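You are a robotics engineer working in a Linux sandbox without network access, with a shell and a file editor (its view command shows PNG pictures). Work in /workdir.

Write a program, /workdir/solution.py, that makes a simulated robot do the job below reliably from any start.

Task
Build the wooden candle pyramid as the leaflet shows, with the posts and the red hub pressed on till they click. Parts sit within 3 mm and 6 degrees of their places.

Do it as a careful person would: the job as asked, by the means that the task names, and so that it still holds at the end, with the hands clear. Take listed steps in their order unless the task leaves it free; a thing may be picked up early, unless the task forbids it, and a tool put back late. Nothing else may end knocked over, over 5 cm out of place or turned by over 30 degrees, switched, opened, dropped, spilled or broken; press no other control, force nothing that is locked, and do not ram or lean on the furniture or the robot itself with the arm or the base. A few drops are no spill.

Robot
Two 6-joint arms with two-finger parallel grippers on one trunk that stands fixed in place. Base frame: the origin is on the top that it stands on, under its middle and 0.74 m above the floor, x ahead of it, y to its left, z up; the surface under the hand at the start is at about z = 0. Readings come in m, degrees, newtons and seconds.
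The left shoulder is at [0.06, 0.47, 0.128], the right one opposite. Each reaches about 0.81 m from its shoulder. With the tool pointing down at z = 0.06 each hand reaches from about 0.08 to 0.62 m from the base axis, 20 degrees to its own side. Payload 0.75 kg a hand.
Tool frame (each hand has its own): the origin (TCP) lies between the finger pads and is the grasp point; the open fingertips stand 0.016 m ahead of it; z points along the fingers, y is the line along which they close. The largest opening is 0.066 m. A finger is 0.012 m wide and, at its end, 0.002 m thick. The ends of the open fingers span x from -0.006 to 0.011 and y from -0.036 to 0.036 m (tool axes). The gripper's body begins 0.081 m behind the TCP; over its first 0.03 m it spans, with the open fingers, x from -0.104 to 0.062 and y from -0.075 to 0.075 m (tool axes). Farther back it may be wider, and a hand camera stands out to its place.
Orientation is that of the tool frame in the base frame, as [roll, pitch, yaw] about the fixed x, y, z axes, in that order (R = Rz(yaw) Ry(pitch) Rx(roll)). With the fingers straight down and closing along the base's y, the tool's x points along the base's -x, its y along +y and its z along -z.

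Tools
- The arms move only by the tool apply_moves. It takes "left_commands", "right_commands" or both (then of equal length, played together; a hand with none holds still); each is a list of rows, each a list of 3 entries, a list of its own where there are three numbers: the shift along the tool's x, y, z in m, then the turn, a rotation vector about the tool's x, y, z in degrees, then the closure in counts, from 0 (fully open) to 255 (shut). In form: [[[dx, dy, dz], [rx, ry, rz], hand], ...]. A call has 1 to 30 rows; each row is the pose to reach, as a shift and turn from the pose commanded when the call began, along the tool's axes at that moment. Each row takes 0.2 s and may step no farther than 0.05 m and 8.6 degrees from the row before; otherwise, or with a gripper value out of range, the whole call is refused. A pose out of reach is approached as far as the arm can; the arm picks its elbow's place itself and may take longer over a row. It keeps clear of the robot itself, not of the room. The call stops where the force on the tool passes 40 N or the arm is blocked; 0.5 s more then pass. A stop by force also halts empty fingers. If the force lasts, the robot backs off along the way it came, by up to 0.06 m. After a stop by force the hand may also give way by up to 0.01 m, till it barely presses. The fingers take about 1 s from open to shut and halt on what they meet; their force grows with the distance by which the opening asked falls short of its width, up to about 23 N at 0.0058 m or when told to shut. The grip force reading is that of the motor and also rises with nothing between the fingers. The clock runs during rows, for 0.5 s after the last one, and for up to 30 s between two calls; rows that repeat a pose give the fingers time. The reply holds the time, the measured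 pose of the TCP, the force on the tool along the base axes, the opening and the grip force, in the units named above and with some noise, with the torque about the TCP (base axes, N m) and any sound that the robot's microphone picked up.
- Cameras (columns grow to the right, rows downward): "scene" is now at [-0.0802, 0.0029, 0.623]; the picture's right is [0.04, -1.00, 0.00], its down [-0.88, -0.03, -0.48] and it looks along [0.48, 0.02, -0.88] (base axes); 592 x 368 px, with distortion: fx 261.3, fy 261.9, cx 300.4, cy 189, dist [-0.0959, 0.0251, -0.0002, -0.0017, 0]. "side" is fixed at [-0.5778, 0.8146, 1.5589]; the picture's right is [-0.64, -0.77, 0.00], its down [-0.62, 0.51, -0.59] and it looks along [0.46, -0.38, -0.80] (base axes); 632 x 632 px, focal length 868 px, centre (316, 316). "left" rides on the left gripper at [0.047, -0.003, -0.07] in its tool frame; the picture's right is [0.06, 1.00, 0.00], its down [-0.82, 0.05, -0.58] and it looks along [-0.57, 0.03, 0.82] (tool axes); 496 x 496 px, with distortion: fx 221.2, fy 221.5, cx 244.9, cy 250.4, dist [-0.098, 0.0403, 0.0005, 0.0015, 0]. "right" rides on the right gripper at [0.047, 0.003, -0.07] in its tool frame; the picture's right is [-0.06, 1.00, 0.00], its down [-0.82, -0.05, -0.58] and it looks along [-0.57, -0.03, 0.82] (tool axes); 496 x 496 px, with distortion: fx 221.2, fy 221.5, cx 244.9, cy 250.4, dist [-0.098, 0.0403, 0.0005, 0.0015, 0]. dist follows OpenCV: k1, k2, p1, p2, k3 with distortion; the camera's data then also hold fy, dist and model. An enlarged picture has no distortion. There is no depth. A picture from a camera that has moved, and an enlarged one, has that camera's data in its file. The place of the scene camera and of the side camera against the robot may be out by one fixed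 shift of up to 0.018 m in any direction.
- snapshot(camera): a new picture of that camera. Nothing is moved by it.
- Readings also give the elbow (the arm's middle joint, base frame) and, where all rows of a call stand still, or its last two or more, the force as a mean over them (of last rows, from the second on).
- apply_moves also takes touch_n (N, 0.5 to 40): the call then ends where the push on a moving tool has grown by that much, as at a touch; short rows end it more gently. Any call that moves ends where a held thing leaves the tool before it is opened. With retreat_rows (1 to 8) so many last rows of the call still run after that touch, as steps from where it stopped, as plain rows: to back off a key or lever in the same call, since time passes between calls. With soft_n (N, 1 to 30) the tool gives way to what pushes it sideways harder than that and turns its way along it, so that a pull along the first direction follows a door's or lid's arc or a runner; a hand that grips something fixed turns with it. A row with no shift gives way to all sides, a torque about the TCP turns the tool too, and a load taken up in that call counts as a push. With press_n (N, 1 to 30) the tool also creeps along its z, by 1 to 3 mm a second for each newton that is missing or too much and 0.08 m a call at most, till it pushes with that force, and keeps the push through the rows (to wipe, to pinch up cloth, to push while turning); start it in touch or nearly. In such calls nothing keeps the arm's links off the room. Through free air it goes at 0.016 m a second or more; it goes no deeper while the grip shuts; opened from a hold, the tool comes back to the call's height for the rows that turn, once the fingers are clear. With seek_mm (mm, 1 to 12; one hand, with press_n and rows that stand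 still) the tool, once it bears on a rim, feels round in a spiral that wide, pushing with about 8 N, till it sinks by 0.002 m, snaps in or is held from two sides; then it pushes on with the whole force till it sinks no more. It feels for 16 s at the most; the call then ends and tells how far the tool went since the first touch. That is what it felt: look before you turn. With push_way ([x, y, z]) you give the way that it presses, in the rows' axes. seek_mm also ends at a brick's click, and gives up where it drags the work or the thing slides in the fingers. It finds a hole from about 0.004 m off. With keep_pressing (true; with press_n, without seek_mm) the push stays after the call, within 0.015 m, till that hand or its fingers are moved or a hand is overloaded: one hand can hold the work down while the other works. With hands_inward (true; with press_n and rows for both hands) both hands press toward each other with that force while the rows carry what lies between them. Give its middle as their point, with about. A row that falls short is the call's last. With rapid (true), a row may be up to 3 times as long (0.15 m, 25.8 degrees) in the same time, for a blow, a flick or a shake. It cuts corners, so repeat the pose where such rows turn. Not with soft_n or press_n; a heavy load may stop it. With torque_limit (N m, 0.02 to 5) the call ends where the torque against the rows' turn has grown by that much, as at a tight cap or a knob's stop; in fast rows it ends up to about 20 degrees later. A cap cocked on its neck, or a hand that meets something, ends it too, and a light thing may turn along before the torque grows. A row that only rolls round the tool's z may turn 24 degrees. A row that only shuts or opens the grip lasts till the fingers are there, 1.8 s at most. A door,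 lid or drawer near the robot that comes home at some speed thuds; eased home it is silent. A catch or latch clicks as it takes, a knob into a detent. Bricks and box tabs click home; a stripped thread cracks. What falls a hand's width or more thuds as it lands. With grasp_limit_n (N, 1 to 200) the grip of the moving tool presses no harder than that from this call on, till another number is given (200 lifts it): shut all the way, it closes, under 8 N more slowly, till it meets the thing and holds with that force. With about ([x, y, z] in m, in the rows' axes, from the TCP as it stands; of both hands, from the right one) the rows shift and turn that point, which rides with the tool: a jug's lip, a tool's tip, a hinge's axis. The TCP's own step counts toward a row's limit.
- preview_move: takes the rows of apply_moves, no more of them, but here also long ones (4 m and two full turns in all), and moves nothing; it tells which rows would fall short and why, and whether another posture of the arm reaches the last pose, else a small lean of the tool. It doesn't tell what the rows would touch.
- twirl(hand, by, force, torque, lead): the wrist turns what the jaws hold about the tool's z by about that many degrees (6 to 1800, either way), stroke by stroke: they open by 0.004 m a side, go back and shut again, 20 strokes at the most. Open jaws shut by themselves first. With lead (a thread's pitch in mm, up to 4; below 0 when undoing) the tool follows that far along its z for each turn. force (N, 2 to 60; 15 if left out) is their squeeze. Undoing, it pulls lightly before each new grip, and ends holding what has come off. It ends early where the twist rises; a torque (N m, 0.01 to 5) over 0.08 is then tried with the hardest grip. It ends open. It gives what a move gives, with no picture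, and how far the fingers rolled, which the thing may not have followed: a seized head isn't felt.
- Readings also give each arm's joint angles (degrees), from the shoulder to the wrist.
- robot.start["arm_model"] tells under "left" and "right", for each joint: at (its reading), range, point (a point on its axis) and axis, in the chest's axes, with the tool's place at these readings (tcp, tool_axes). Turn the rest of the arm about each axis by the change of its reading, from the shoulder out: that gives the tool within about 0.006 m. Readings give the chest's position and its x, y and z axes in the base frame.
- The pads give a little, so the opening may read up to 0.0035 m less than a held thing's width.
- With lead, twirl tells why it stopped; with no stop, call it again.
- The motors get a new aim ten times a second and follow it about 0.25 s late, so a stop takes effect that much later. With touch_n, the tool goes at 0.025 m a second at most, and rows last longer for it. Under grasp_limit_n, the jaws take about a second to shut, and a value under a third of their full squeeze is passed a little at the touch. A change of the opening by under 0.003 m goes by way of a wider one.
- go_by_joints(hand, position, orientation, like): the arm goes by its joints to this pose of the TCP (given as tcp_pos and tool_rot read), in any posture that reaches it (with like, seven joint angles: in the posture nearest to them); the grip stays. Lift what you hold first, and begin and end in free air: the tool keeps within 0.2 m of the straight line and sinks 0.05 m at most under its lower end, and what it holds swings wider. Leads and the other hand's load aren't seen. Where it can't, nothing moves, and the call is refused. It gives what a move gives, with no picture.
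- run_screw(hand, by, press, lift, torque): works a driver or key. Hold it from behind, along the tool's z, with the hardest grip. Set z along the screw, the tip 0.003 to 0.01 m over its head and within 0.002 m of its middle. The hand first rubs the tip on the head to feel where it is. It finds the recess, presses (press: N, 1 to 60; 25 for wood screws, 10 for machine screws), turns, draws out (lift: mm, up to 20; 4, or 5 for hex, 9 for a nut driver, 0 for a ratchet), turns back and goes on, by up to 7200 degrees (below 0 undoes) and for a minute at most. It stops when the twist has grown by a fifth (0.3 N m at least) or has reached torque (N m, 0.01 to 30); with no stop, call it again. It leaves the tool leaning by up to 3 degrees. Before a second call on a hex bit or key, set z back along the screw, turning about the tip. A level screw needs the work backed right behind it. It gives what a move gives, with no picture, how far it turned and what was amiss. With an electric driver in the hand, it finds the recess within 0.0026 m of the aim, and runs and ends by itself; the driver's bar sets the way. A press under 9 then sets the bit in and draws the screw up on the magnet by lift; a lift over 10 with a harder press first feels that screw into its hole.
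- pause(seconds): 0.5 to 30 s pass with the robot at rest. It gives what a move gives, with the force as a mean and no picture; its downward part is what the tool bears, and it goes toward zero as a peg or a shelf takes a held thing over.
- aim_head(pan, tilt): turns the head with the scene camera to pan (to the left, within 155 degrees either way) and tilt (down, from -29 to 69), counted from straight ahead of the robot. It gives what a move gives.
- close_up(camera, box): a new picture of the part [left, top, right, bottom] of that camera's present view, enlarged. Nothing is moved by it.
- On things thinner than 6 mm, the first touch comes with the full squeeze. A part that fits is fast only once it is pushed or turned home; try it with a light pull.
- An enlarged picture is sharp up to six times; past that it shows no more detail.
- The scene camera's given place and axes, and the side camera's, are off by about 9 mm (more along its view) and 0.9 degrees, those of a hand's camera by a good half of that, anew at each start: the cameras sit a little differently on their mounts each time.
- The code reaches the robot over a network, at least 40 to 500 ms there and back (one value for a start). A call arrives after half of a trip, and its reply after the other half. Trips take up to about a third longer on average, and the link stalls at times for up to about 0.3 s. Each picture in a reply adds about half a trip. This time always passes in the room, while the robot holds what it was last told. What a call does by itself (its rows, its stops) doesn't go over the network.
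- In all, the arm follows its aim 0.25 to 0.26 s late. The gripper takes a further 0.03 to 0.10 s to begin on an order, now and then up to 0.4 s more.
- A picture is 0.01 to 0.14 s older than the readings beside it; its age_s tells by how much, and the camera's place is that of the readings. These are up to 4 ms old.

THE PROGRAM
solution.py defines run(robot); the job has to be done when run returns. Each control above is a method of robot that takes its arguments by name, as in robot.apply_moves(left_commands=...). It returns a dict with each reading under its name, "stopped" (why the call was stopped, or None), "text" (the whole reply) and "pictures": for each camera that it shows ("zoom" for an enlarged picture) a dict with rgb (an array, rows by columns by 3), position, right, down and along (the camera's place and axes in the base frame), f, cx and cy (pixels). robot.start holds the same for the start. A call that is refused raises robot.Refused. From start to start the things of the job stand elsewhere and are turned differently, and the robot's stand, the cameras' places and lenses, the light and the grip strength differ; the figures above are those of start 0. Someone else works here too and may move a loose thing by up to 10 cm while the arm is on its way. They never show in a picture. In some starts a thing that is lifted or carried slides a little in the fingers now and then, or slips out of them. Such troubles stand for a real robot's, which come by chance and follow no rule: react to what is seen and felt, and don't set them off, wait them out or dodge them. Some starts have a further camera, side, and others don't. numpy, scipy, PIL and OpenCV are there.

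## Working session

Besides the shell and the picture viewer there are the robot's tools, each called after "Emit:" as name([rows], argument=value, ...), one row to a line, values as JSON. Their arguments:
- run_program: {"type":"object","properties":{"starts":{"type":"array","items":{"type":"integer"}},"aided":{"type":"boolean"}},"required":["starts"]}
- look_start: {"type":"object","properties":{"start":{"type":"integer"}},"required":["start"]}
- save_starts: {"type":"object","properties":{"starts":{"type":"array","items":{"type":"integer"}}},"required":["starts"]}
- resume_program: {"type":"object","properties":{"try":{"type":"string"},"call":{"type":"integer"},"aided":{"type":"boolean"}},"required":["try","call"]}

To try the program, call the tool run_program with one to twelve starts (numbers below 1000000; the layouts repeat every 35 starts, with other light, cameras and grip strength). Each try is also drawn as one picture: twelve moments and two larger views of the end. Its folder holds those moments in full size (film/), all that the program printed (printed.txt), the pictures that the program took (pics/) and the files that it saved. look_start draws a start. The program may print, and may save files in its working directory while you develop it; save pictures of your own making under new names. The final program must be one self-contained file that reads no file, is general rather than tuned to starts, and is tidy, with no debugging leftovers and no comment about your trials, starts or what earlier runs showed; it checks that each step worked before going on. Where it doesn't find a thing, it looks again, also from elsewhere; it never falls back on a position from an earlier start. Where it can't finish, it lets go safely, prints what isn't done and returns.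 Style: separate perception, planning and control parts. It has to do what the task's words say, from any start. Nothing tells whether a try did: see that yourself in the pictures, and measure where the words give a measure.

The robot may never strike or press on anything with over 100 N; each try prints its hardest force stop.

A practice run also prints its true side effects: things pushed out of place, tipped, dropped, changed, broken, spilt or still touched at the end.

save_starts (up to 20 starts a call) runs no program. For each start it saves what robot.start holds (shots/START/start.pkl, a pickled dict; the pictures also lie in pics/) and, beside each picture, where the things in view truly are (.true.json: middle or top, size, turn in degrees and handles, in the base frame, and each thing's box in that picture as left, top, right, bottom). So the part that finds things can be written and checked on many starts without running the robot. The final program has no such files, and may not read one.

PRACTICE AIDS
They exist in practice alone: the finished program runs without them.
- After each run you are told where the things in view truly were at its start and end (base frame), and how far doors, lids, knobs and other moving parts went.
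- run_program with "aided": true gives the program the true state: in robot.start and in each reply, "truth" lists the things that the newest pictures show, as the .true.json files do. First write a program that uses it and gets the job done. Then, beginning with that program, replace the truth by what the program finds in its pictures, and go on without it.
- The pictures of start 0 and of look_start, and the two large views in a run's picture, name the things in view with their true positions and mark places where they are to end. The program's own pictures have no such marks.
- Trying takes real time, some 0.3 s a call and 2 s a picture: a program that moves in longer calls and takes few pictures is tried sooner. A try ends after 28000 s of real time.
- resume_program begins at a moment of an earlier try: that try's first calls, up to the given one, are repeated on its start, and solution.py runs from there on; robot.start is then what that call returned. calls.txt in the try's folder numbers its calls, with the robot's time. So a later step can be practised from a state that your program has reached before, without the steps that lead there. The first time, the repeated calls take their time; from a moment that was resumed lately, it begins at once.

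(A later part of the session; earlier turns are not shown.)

```bash
cd /workdir; cat runs/011_start0/log.txt
```

```text
go left [350. 420. 235.] [ -9.49 -18.81 108.7   -0.44  80.12   2.55] room 15.0 12.0 vias 1 0.2s
  at 2  [-1.86 -0.76  2.35] [-0.22 -0.57  0.08] F [ 5.6 -0.5  3.2] gap 65.9 0.2 sag [-0.09  0.48  0.49 -0.02  0.03 -0.14]
mount True [ 1.8   1.   -1.78  0.19  0.18 -0.18]
go right [ 350. -420.  235.] [  9.49 -18.81 108.7    0.44  80.12  -2.55] room 11.3 12.0 vias 3 0.8s
  at 9  [-2.25  0.05  2.55] [ 0.3  -0.45  0.04] F [6.  2.  3.4] gap 66.2 0.1 sag [-0.05  0.46  0.47  0.07  0.12 -0.07]
mount True [-0.07 -0.38  9.41 -0.19 -0.23  0.06]
go right [ 411.52 -122.13  170.5 ] [ 39.54  21.86  72.11  13.14  78.57 -61.19] room 11.7 11.2 vias 2 0.7s
  at 14  [-0.12  0.86 -6.2 ] [-0.46  0.32  0.04] F [-7.4 -5.9 -2.9] gap 55.9 0.1 sag [ 0.04  0.81  0.59 -0.02 -0.04 -0.04]
  fit 1 right base sup 0.91 n 228 sur 1.3 [-8.66  3.14  6.17  0.12  2.29 -1.09] 0.6s
offsets [ 0.58  0.06 -0.11 -2.15  0.75  0.37]
go right [ 305.74 -132.29  170.5 ] [ 53.96  -7.5  116.78   0.    35.72   0.  ] room 11.1 15.3 vias 1 0.2s
  at 16  [ 0.98 -1.16  1.89] [-0.06 -0.09  0.04] F [4.1 6.3 1. ] gap 55.9 0.1 sag [-0.11  0.71  0.46  0.07  0.21 -0.28]
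  fit 2 right base sup 0.95 n 223 sur 1.1 [ 0.4  -0.45  0.66  0.15  0.33 -0.17] 0.3s
offsets [ 0.54  0.26 -0.43 -2.14  1.06 -0.02]
go right [282.87 -28.52 170.5 ] [ 68.38  21.86  72.11 -13.14  78.57  61.19] room 15.2 11.2 vias 1 0.2s
  at 18  [ 0.23  0.85 -2.75] [-0.1   0.07 -0.12] F [-2.5 -9.2 -3.9] gap 55.9 0.1 sag [-0.12  0.92  0.45  0.12  0.1  -0.22]
  fit 3 right base sup 0.91 n 220 sur 1.9 [-1.38 -1.56 -3.17 -0.43  0.24  0.18] 0.3s
offsets [ 0.77  0.03 -0.37 -2.65  1.32  0.65]
dict_keys(['stopped', 'text', 'time', 'left_tcp_pos', 'left_tool_rot', 'left_ft_force', 'left_torque', 'left_finger_gap', 'left_grip_force', 'left_joint angles', 'left_elbow', 'right_tcp_pos', 'right_tool_rot', 'right_ft_force', 'right_torque', 'right_finger_gap', 'right_grip_force', 'right_joint angles', 'right_elbow', "right joints allow a turn about the tool's z of", 'chest position', 'chest axes', 'head pan, tilt', 'truth', 'pictures'])
  fit 4 scene base sup 0.83 n 224 sur 0.6 [ 3.97 -3.53 -1.78 -0.33 -0.35  0.24] 0.4s
  options 24 of 36
go right [ 475.79 -287.08  104.94] [ 24.8    5.98 112.32  -4.54  31.87   8.02] room 11.2 15.8 vias 3 1.1s
  at 22  [-0.32 -1.07 -0.98] [-0.13  0.42 -0.32] F [ 1.1 -0.6  3.3] gap 40.0 0.0 sag [-0.17  0.97  0.39  0.07  0.34 -0.05]
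  fit 5 right turntable sup 0.76 n 259 sur 1.7 [ 1.54  1.87  0.68 -0.1   0.01 -0.86] 0.2s
  at 24 near [-0.3   1.24  0.22] [-0.11 -0.13  0.35] F [-5.9 -2.1  1.1] gap 40.0 0.0 sag [-0.11  0.97  0.39  0.04  0.29 -0.09]
  fit 6 right turntable sup 0.80 n 258 sur 1.0 [ 0.19 -0.08  0.49 -0.08 -0.   -0.1 ] 0.2s
  at 26 grasp [0.47 1.66 1.67] [ 0.36 -0.49 -0.09] F [-4.6 -1.   0.7] gap 40.0 0.1 sag [-0.06  0.87  0.42 -0.01 -0.03  0.04]
  at 27 closed [0.8  1.51 0.53] [ 0.5  -0.32  0.02] F [-4.9 -1.8 -0.7] gap 12.2 23.5 sag [-0.06  0.87  0.42 -0.01 -0.03  0.04]
  at 28 lifted [0. 0. 0.] [0. 0. 0.] F [ 0.8  1.  -5.4] gap 12.2 23.2 sag [-0.07  1.    0.43  0.06  0.06 -0.2 ]
  fit 7 right turntable sup 0.88 n 259 sur 1.1 [ 0.27 -1.32  0.65 -0.3  -0.01  0.05] 0.9s
  in hand [ -0.02  -0.22  65.87 167.29  26.12 -45.43] tilt 0.43199980673275773
  options 18 of 36
go right [392.56 -11.99 130.35] [55.01 23.7  80.99 -3.98 45.1   7.73] room 14.5 10.8 vias None 1.7s
```

```bash
cd /workdir; ls -la . src dev; wc -l src/*.py
```

```text
.:
total 40
drwxr-xr-x  8 agent agent 4096 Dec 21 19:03 .
drwxr-xr-x 22 root  root  4096 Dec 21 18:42 ..
drwxr-xr-x  3 agent agent 4096 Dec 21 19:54 dev
drwxr-xr-x  2 agent agent 4096 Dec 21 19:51 pics
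drwxr-xr-x 15 agent agent 4096 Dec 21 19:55 runs
drwxr-xr-x 22 agent agent 4096 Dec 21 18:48 shots
-rw-r--r--  1 agent agent  743 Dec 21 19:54 solution.py
drwxr-xr-x  2 agent agent 4096 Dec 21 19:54 src
drwxr-xr-x  3 agent agent 4096 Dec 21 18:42 start0

dev:
total 259356
drwxr-xr-x 3 agent agent     4096 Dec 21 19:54 .
drwxr-xr-x 8 agent agent     4096 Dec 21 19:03 ..
drwxr-xr-x 2 agent agent     4096 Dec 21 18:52 __pycache__
-rw-r--r-- 1 agent agent  1155244 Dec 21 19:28 basefits.pkl
-rw-r--r-- 1 agent agent     1145 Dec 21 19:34 bot2.py
-rw-r--r-- 1 agent agent      376 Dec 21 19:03 colors0.py
-rw-r--r-- 1 agent agent     3302 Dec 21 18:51 devlib.py
-rw-r--r-- 1 agent agent     7614 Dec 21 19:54 exp.py
-rw-r--r-- 1 agent agent 33217000 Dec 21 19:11 fit_base.pkl
-rw-r--r-- 1 agent agent 33217027 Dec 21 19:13 fit_base2.pkl
-rw-r--r-- 1 agent agent 33217054 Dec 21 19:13 fit_base3.pkl
-rw-r--r-- 1 agent agent 11072479 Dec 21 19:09 fit_candle.pkl
-rw-r--r-- 1 agent agent 14763269 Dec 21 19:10 fit_hub.pkl
-rw-r--r-- 1 agent agent 22144793 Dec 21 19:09 fit_post.pkl
-rw-r--r-- 1 agent agent  7382002 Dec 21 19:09 fit_snow.pkl
-rw-r--r-- 1 agent agent 22144866 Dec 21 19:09 fit_tt.pkl
-rw-r--r-- 1 agent agent 29526269 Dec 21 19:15 fit_vane.pkl
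-rw-r--r-- 1 agent agent     1664 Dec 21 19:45 lib.py
-rw-r--r-- 1 agent agent     6817 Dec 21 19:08 models0.py
-rw-r--r-- 1 agent agent      623 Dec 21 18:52 mont.py
-rw-r--r-- 1 agent agent     1129 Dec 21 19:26 mounts.pkl
-rw-r--r-- 1 agent agent     1357 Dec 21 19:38 plot.py
-rw-r--r-- 1 agent agent     1213 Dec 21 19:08 t1.py
-rw-r--r-- 1 agent agent     1205 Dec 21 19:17 t10.py
-rw-r--r-- 1 agent agent      388 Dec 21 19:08 t2.py
-rw-r--r-- 1 agent agent     4147 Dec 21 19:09 t3.py
-rw-r--r-- 1 agent agent     3406 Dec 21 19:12 t4.py
-rw-r--r-- 1 agent agent     1183 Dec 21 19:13 t5.py
-rw-r--r-- 1 agent agent     2168 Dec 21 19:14 t6.py
-rw-r--r-- 1 agent agent      588 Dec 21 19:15 t7.py
-rw-r--r-- 1 agent agent     3062 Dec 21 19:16 t8.py
-rw-r--r-- 1 agent agent     1173 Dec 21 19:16 t9.py
-rw-r--r-- 1 agent agent     1511 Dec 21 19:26 u1.py
-rw-r--r-- 1 agent agent     1729 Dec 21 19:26 u2.py
-rw-r--r-- 1 agent agent     1635 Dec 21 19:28 u3.py
-rw-r--r-- 1 agent agent     1821 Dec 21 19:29 u4.py
-rw-r--r-- 1 agent agent      262 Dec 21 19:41 u5.py
-rw-r--r-- 1 agent agent     2523 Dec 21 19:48 u6.py
-rw-r--r-- 1 agent agent      322 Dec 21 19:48 u7.py
-rw-r--r-- 1 agent agent      874 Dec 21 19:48 u8.py
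-rw-r--r-- 1 agent agent      712 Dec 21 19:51 u9.py
-rw-r--r-- 1 agent agent 57575426 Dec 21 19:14 vane_obs.pkl

src:
total 76
drwxr-xr-x 2 agent agent  4096 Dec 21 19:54 .
drwxr-xr-x 8 agent agent  4096 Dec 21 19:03 ..
-rw-r--r-- 1 agent agent  2926 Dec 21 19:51 a_geometry.py
-rw-r--r-- 1 agent agent  7930 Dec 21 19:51 b_solids.py
-rw-r--r-- 1 agent agent  6647 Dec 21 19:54 c_parts.py
-rw-r--r-- 1 agent agent 11831 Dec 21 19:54 d_vision.py
-rw-r--r-- 1 agent agent  2677 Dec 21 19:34 e_arm.py
-rw-r--r-- 1 agent agent  4250 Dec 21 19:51 f_belief.py
-rw-r--r-- 1 agent agent  6366 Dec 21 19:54 g_eyes.py
-rw-r--r-- 1 agent agent  5169 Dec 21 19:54 h_space.py
-rw-r--r-- 1 agent agent  6712 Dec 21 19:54 i_control.py
  116 src/a_geometry.py
  147 src/b_solids.py
  144 src/c_parts.py
  209 src/d_vision.py
   55 src/e_arm.py
   99 src/f_belief.py
  118 src/g_eyes.py
   97 src/h_space.py
  146 src/i_control.py
 1131 total
```

```bash
cd /workdir; cat src/a_geometry.py src/b_solids.py src/c_parts.py
```

```text
"""Builds the wooden candle pyramid. Lengths are in mm and angles in degrees throughout."""
import functools
import itertools

import cv2
import numpy as np
from scipy import ndimage
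from scipy.spatial import ConvexHull
from scipy.spatial.transform import Rotation

# ======================================================================================
# Geometry
# ======================================================================================

X, Y, Z = np.eye(3)


def rot(vector):
    """Rotation matrix of a rotation vector."""
    return cv2.Rodrigues(np.radians(np.asarray(vector, float)))[0]


def rotvec(matrix):
    return Rotation.from_matrix(matrix[:3, :3]).as_rotvec(degrees=True)


def pose(turn=None, place=(0, 0, 0)):
    result = np.eye(4)
    if turn is not None:
        result[:3, :3] = turn
    result[:3, 3] = place
    return result


def shift(x=0.0, y=0.0, z=0.0):
    return pose(None, (x, y, z))


def spin(angle):
    return pose(rot(Z * angle))


def moved(frame, by):
    return pose(frame[:3, :3], frame[:3, 3] + by)


def inverse(frame):
    return pose(frame[:3, :3].T, -frame[:3, :3].T @ frame[:3, 3])


def carry(frame, points):
    return np.asarray(points, float) @ frame[:3, :3].T + frame[:3, 3]


def nudge(frame, step):
    """The frame shifted (step[:3]) and turned (step[3:]) in its own axes."""
    return frame @ pose(rot(step[3:]), step[:3])


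def difference(frame, other):
    """The step that nudges frame onto other."""
    between = inverse(frame) @ other
    return np.r_[between[:3, 3], rotvec(between)]


def norm(vector):
    return float(np.linalg.norm(vector))


def unit(vector):
    return vector / np.maximum(np.linalg.norm(vector, axis=-1, keepdims=True), 1e-12)


def wrap(angle, period=360.0):
    return (angle + period / 2) % period - period / 2


def bearing(vector):
    return float(np.degrees(np.arctan2(vector[1], vector[0])))


def heading(angle):
    return rot(Z * angle) @ X


def angle_between(first, second):
    return float(np.degrees(np.arccos(np.clip(unit(first) @ unit(second), -1, 1))))


def turn_between(first, second):
    """The shortest rotation that takes one direction to another."""
    return rot(unit(np.cross(first, second)) * angle_between(first, second))


def tilt_of(frame):
    return angle_between(frame[:3, 2], Z)


def yaw_of(frame):
    return bearing(turn_between(frame[:3, 2], Z) @ frame[:3, 0])


def grid(*axes):
    return np.stack(np.meshgrid(*axes, indexing='ij'), -1).reshape(-1, len(axes)).astype(float)


def skew(vector):
    return np.array([[0, -vector[2], vector[1]], [vector[2], 0, -vector[0]], [-vector[1], vector[0], 0]])


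def adjoint(frame):
    """Maps a step in this frame's axes to the same motion as a step of its parent."""
    result = np.zeros((6, 6))
    result[:3, :3] = result[3:, 3:] = frame[:3, :3]
    result[:3, 3:] = np.radians(skew(frame[:3, 3]) @ frame[:3, :3])
    return result


# ======================================================================================
# Solids: what a thing looks like from a given place
# ======================================================================================

TABLE, WOOD, RED, WHITE, BLACK, BRASS, STEEL, HOLE, BROWN, GRIPPER = range(10)


class Solid:
    """A rigid shape of turned pieces and convex blocks, each surface with a material."""

    def __init__(self):
        self.bands = np.zeros((0, 7))
        self.blocks = []
        self.lines = np.zeros((0, 2, 3))
        self._bounds = None

    def turned(self, profile, material, at=(0, 0)):
        """Adds a piece turned about a vertical axis; a profile point is (r, z[, new material])."""
        for first, second in zip(profile, profile[1:]):
            material = first[2] if len(first) > 2 else material
            self.bands = np.vstack([self.bands, [*at, *first[:2], *second[:2], material]])
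        return self

    def block(self, corners, material):
        corners = np.asarray(corners, float)
        hull = ConvexHull(corners)
        self.blocks.append((np.unique(hull.equations.round(5), axis=0), material, corners))
        for face, others in enumerate(hull.neighbors):
            for k, other in enumerate(others):
                if other > face and hull.equations[face, :3] @ hull.equations[other, :3] < 0.9995:
                    self.lines = np.vstack([self.lines, [corners[np.delete(hull.simplices[face], k)]]])
        return self

    def slab(self, outline, low, high, material, frame=np.eye(4)):
        return self.block(carry(frame, [(*point, z) for point in outline for z in (low, high)]), material)

    def box(self, xs, ys, zs, material, frame=np.eye(4)):
        return self.block(carry(frame, list(itertools.product(xs, ys, zs))), material)

    def corners(self):
        """Points whose hull holds the solid."""
        ring = np.array([heading(angle) for angle in range(0, 360, 30)])
        rings = [ring * r + (x, y, z) for x, y, r0, z0, r1, z1, _ in self.bands for r, z in ((r0, z0), (r1, z1))]
        return np.vstack(rings + [corners for _, _, corners in self.blocks])

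    def bounds(self):
        """Middle and radius of a ball that holds the solid."""
        if self._bounds is None:
            points = self.corners()
            middle = (points.min(0) + points.max(0)) / 2
            self._bounds = middle, np.linalg.norm(points - middle, axis=1).max() + 1
        return self._bounds

    def cloud(self, spacing):
        """Points all over the surface."""
        points = [corners for _, _, corners in self.blocks]
        for start, end in self.lines:
            points.append(np.linspace(start, end, int(norm(end - start) / spacing) + 2)[1:-1])
        for planes, _, corners in self.blocks:
            inner = grid(*(np.arange(low + spacing / 2, high, spacing) for low, high in zip(corners.min(0), corners.max(0))))
            depth = inner @ planes[:, :3].T + planes[:, 3]
            skin = inner - planes[depth.argmax(1), :3] * depth.max(1)[:, None]
            points.append(skin[(depth.max(1) < 0) & (depth.max(1) > -spacing)])
        for x, y, r0, z0, r1, z1, _ in self.bands:
            for r, z in np.linspace((r0, z0), (r1, z1), int(np.hypot(r1 - r0, z1 - z0) / spacing) + 2)[1:]:
                angle = np.linspace(0, 2 * np.pi, int(2 * np.pi * r / spacing) + 4, endpoint=False)
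                points.append(np.c_[x + r * np.cos(angle), y + r * np.sin(angle), np.full_like(angle, z)])
        return np.vstack(points)

    def distance(self, points):
        """How far at least each point lies outside the solid."""
        result = np.full(len(points), np.inf)
        if len(self.bands):
            x, y, r0, z0, r1, z1, _ = self.bands[self.bands[:, 3] != self.bands[:, 5]].T
            out = np.hypot(points[:, :1] - x, points[:, 1:2] - y) - np.maximum(r0, r1)
            up = np.abs(points[:, 2:] - (z0 + z1) / 2) - np.abs(z1 - z0) / 2
            result = (np.hypot(out.clip(0), up.clip(0)) + np.maximum(out, up).clip(None, 0)).min(1, initial=np.inf)
        for planes, _, _ in self.blocks:
            result = np.minimum(result, (points @ planes[:, :3].T + planes[:, 3]).max(1))
        return result

    def cast(self, origin, rays):
        """Distance, material and normal of the first surface on each ray."""
        count = len(rays)
        far, material, normal = np.full(count, np.inf), np.full(count, TABLE), np.zeros((count, 3))
        with np.errstate(all='ignore'):
            if len(self.bands):
                far, material, normal = self._cast_bands(origin, rays)
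            for planes, stuff, _ in self.blocks:
                slope = rays @ planes[:, :3].T
                reach = -(planes[:, :3] @ origin + planes[:, 3]) / slope
                entering = np.where(slope < 0, reach, -np.inf)
                face, enter = entering.argmax(1), entering.max(1)
                hit = (enter < np.where(slope >= 0, reach, np.inf).min(1)) & (enter > 0) & (enter < far)
                far[hit], material[hit], normal[hit] = enter[hit], stuff, planes[face[hit], :3]
        return far, material, normal

    def _cast_bands(self, origin, rays):
        x, y, r0, z0, r1, z1, stuff = self.bands.T
        flat = np.abs(z1 - z0) < 1e-6
        ox, oy, oz = origin[0] - x, origin[1] - y, origin[2] - z0
        dx, dy, dz = rays[:, :1], rays[:, 1:2], rays[:, 2:]
        taper = np.where(flat, 0, (r1 - r0) / (z1 - z0))
        radius = r0 + taper * oz
        a = dx * dx + dy * dy - (taper * dz) ** 2
        b = ox * dx + oy * dy - radius * taper * dz
        root = np.sqrt(b * b - a * (ox * ox + oy * oy - radius ** 2))
        level = -oz / dz
        off = np.hypot(ox + level * dx, oy + level * dy)
        best = np.where(flat & (level > 0) & ((off - r0) * (off - r1) <= 0), level, np.inf)
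        for reach in ((-b - root) / a, (-b + root) / a):
            height = oz + reach * dz
            hit = ~flat & (reach > 0) & (height * (height - z1 + z0) <= 0) & (reach < best)
            best = np.where(hit, reach, best)
        band = best.argmin(1)
        far = best[np.arange(len(rays)), band]
        spot = origin + rays * np.where(np.isfinite(far), far, 0)[:, None]
        outward = unit(spot[:, :2] - self.bands[band, :2])
        normal = unit(np.c_[outward * (z1 - z0)[band, None], (r0 - r1)[band]])
        return far, np.where(np.isfinite(far), stuff[band], TABLE).astype(int), normal

    def contours(self, eye, spacing):
        """Points and directions of all lines that may show as edges from the eye."""
        points, tangents, lines, rings = [], [], list(self.lines), set()
        for x, y, r0, z0, r1, z1, _ in self.bands:
            rings.update([(x, y, r0, z0), (x, y, r1, z1)])
            away = np.hypot(eye[0] - x, eye[1] - y)
            if abs(z1 - z0) > 1e-6:
                cosine = (r0 + (r1 - r0) * (eye[2] - z0) / (z1 - z0)) / max(away, 1e-6)
                for side in (-1, 1) if abs(cosine) < 1 else ():
                    angle = np.arctan2(eye[1] - y, eye[0] - x) + side * np.arccos(cosine)
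                    c, s = np.cos(angle), np.sin(angle)
                    lines.append(np.array([[x + r0 * c, y + r0 * s, z0], [x + r1 * c, y + r1 * s, z1]]))
        for x, y, r, z in rings:
            if r > 0:
                angle = np.linspace(0, 2 * np.pi, max(8, int(2 * np.pi * r / spacing)), endpoint=False)
                c, s = np.cos(angle), np.sin(angle)
                points.append(np.c_[x + r * c, y + r * s, np.full_like(c, z)])
                tangents.append(np.c_[-s, c, 0 * c])
        for start, end in lines:
            count = int(norm(end - start) / spacing + 0.6)
            if count:
                points.append(start + np.outer((np.arange(count) + 0.5) / count, end - start))
                tangents.append(np.tile(unit(end - start), (count, 1)))
        return np.vstack(points), np.vstack(tangents)


# ======================================================================================
# The kit. Each part's origin lies in the face on which it rests once it is fitted.
# ======================================================================================

PLATE_TOP, WASHER_TOP, CUP_FLOOR, DISC_TOP, POST_SHOULDER, BAR_TOP, HUB_TOP = 16, 19, 19, 8, 105, 12, 16
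POST_SPAN, CUP_SPAN, PEG_RING, SLOT_RING = 74, 82, 34, 21
PEG_BEARINGS = (-90, 30, 150)
BLADE_TWIST = 28.5
FINGER_TIP = 16


def make_base():
    solid = Solid().turned([(103, 0), (104.8, 1.3), (104.8, 8.4), (103.5, 10.2), (101.6, 10.3, RED),
                            (102.15, 11), (100.6, 12.1, WOOD), (100.3, 14.8), (99.2, 16),
                            (13.75, 16, BRASS), (13.75, 19), (2.93, 19), (2.93, 30), (1.95, 31), (0, 31)], WOOD)
    for side in (-1, 1):
        solid.turned([(3.95, 16), (3.95, 27), (2.75, 28.2), (0, 28.2)], WOOD, (side * POST_SPAN, 0))
        solid.turned([(13.2, 16), (16.8, 18.15), (8.9, 18.3), (8.9, 29.2), (0, 29.2)], BRASS, (0, side * CUP_SPAN))
    return solid


def make_turntable():
    solid = Solid().turned([(0, 0), (49.4, 0), (50, 0.6), (50, 3.1, RED), (50.3, 4), (50, 4.95, WHITE), (50, 7.1),
                            (49.4, 8), (10.3, 8, WOOD), (10.3, 12), (6, 20.5), (7, 26), (7, 78), (3, 86.1, STEEL),
                            (2.95, 150.6), (1.6, 152), (0, 152)], WHITE)
    for angle in PEG_BEARINGS:
        solid.turned([(2.4, 8), (2.4, 14.8), (1.7, 15.8), (0, 15.8)], BRASS, heading(angle)[:2] * PEG_RING)
    return solid


def make_snowman():
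    return Solid().turned([(0, 0), (10.3, 0), (11.5, 2.9), (11.5, 14.5), (10.75, 19), (9.6, 22), (7.1, 24.6, RED),
                           (7.85, 26.2), (6.85, 28.1), (6.2, 28.1, WHITE), (7.85, 31.5), (7.8, 34.5), (7, 37.5),
                           (5.9, 39, BLACK), (9, 39), (9, 40.5), (5.75, 40.5), (6.1, 50), (0, 50)], WHITE)


def make_post():
    return Solid().turned([(0, 0), (11, 0), (11, 14), (6.5, 19), (8.95, 24), (9, 28, RED), (9.75, 29), (9, 30, WOOD),
                           (9.05, 33.5), (6.5, 50), (6.5, 74), (8.95, 82), (8.95, 87, RED), (9.75, 88),
                           (8.95, 89, WOOD), (8.95, 105), (3.95, 105), (3.95, 119.8), (2.85, 121), (0, 121)], WOOD)


def make_candle():
    return Solid().turned([(0, 0), (6.35, 0), (7, 0.9), (7, 47), (2, 55), (0, 55)], RED)


def make_crossbar():
    solid = Solid().box((-90, 90), (-11, 11), (0, 12), RED)
    for x, radius in ((-POST_SPAN, 4.4), (0, 3.7), (POST_SPAN, 4.4)):
        solid.turned([(radius, 12.02), (0, 12.02)], HOLE, (x, 0))
    return solid


def make_hub():
    solid = Solid().turned([(0, 0), (30, 0), (30, 16), (7.4, 16, BRASS), (7.4, 31.7), (3, 35), (4.5, 39),
                            (1.1, 44), (0, 44)], RED)
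    for angle in range(0, 360, 60):
        solid.box((17.55, 24.45), (-2.45, 2.45), (15.95, 16.02), HOLE, spin(angle))
    return solid


def make_vane():
    solid = Solid().box((-5.9, 36), (-4.3, 4.3), (0, 10.2), WOOD).box((-3.1, 3.1), (-2.1, 2.1), (-12, 0), WOOD)
    blade = shift(z=5) @ pose(rot(X * BLADE_TWIST))
    edge = [(28.2, 9), (78, 20.5), (83, 19.8), (95, 13), (96.7, 9.7)]
    solid.slab(edge + [(x, -y) for x, y in edge], -1.2, 1.2, WOOD, blade)
    middle = np.array([74.5, 0])
    for angle in range(0, 360, 72):
        rim = [middle + heading(angle + turn)[:2] * r for turn, r in ((-36, 3.85), (0, 9.3), (36, 3.85))]
        solid.slab([middle] + rim, 1.2, 1.25, RED, blade)
    return solid


def make_rack():
    solid = Solid().box((-18, 18), (-155, 155), (0, 14), BROWN)
    for y in range(-125, 126, 50):
        solid.box((-3.5, 3.5), (y - 2.5, y + 2.5), (13.95, 14.02), HOLE)
    return solid


def make_leaflet():
    """The card leans back; its origin is the middle of its front edge."""
    return Solid().slab([(0, 0), (195, 0), (150, 272)], -212, 212, WHITE, pose(rot(X * 90)))


@functools.lru_cache(64)
def make_fingers(gap, knuckles=True):
    """The two fingers in the tool's frame."""
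    solid = Solid()
    tip = [(x, y, FINGER_TIP) for x in (-3, 7) for y in (0, 1.7)]
    root = [(-19.6, 4.6, -30), (-19.6, 22.4, -30), (16, 5.5, -30), (16, 22.4, -30)]
    knuckle = list(itertools.product((-27, 26), (4, 27), (-31, -81)))
    for side in (-1, 1):
        for corners in (tip + root, knuckle)[:1 + knuckles]:
            solid.block((np.array(corners) + Y * gap / 2) * (1, side, 1), GRIPPER)
    return solid


def make_palm():
    """The gripper's rail, motor and two cameras, in the tool's frame."""
    solid = Solid().box((-22, 22), (-75, 75), (-114, -81), GRIPPER).box((-30, 24), (-21, 21), (-165, -110), GRIPPER)
    housing = [(-58, -118), (-97, -98), (-114, -124), (-74, -148), (-24, -140), (-24, -120)]
    return solid.box((22, 62), (-11, 11), (-98, -69), GRIPPER).slab(housing, -23, 23, GRIPPER, pose(rot(X * 90)))


def make_links():
    """The arm's links, each in the frame of the joint that moves it."""
    links = ([((-45, 45), (-52, 52), (-55, 25))],
             [((-22, 22), (-52, 52), (-20, 50)), ((-17, 17), (-17, 17), (50, 290)), ((-20, 82), (-50, 50), (268, 322))],
             [((-20, 20), (-50, 50), (-20, 45)), ((-17, 17), (-17, 17), (45, 200))],
             [((-24, 28), (-32, 32), (-100, 16))],
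             [((-45, 20), (-24, 24), (-20, 45))])
    return [functools.reduce(lambda solid, box: solid.box(*box, GRIPPER), boxes, Solid()) for boxes in links]


def make_stand():
    """The fixed parts of the robot: the arms' feet and the head's mast."""
    solid = Solid().turned([(48, 0), (48, 60), (28, 60), (28, 125), (0, 125)], GRIPPER)
    solid.box((-24, 24), (-24, 24), (0, 520), GRIPPER, pose(rot(Y * -19.5), (0, 0, 110)))
    for y in (-470, 470):
        solid.turned([(106, 0), (106, 14), (70, 14), (70, 78), (0, 78)], GRIPPER, (60, y))
        solid.box((-130, 0), (y - 50, y + 50), (0, 50), GRIPPER)
    return solid


class Kind:
    """A sort of thing. It looks the same after a turn by its period; a period of 0 means it is round."""

    def __init__(self, name, solid, period):
        self.name, self.solid, self.period = name, solid, period
        self.cloud = solid.cloud(8)


BASE, RACK, LEAFLET = Kind('base', make_base(), 180), Kind('rack', make_rack(), 180), Kind('leaflet', make_leaflet(), 360)
TURNTABLE = Kind('turntable', make_turntable(), 120)
SNOWMAN = Kind('snowman', make_snowman(), 0)
POST = Kind('post', make_post(), 0)
CANDLE = Kind('candle', make_candle(), 0)
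CROSSBAR = Kind('crossbar', make_crossbar(), 180)
HUB = Kind('hub', make_hub(), 60)
VANE = Kind('vane', make_vane(), 360)
PALM, LINKS, STAND = make_palm(), make_links(), make_stand()
```

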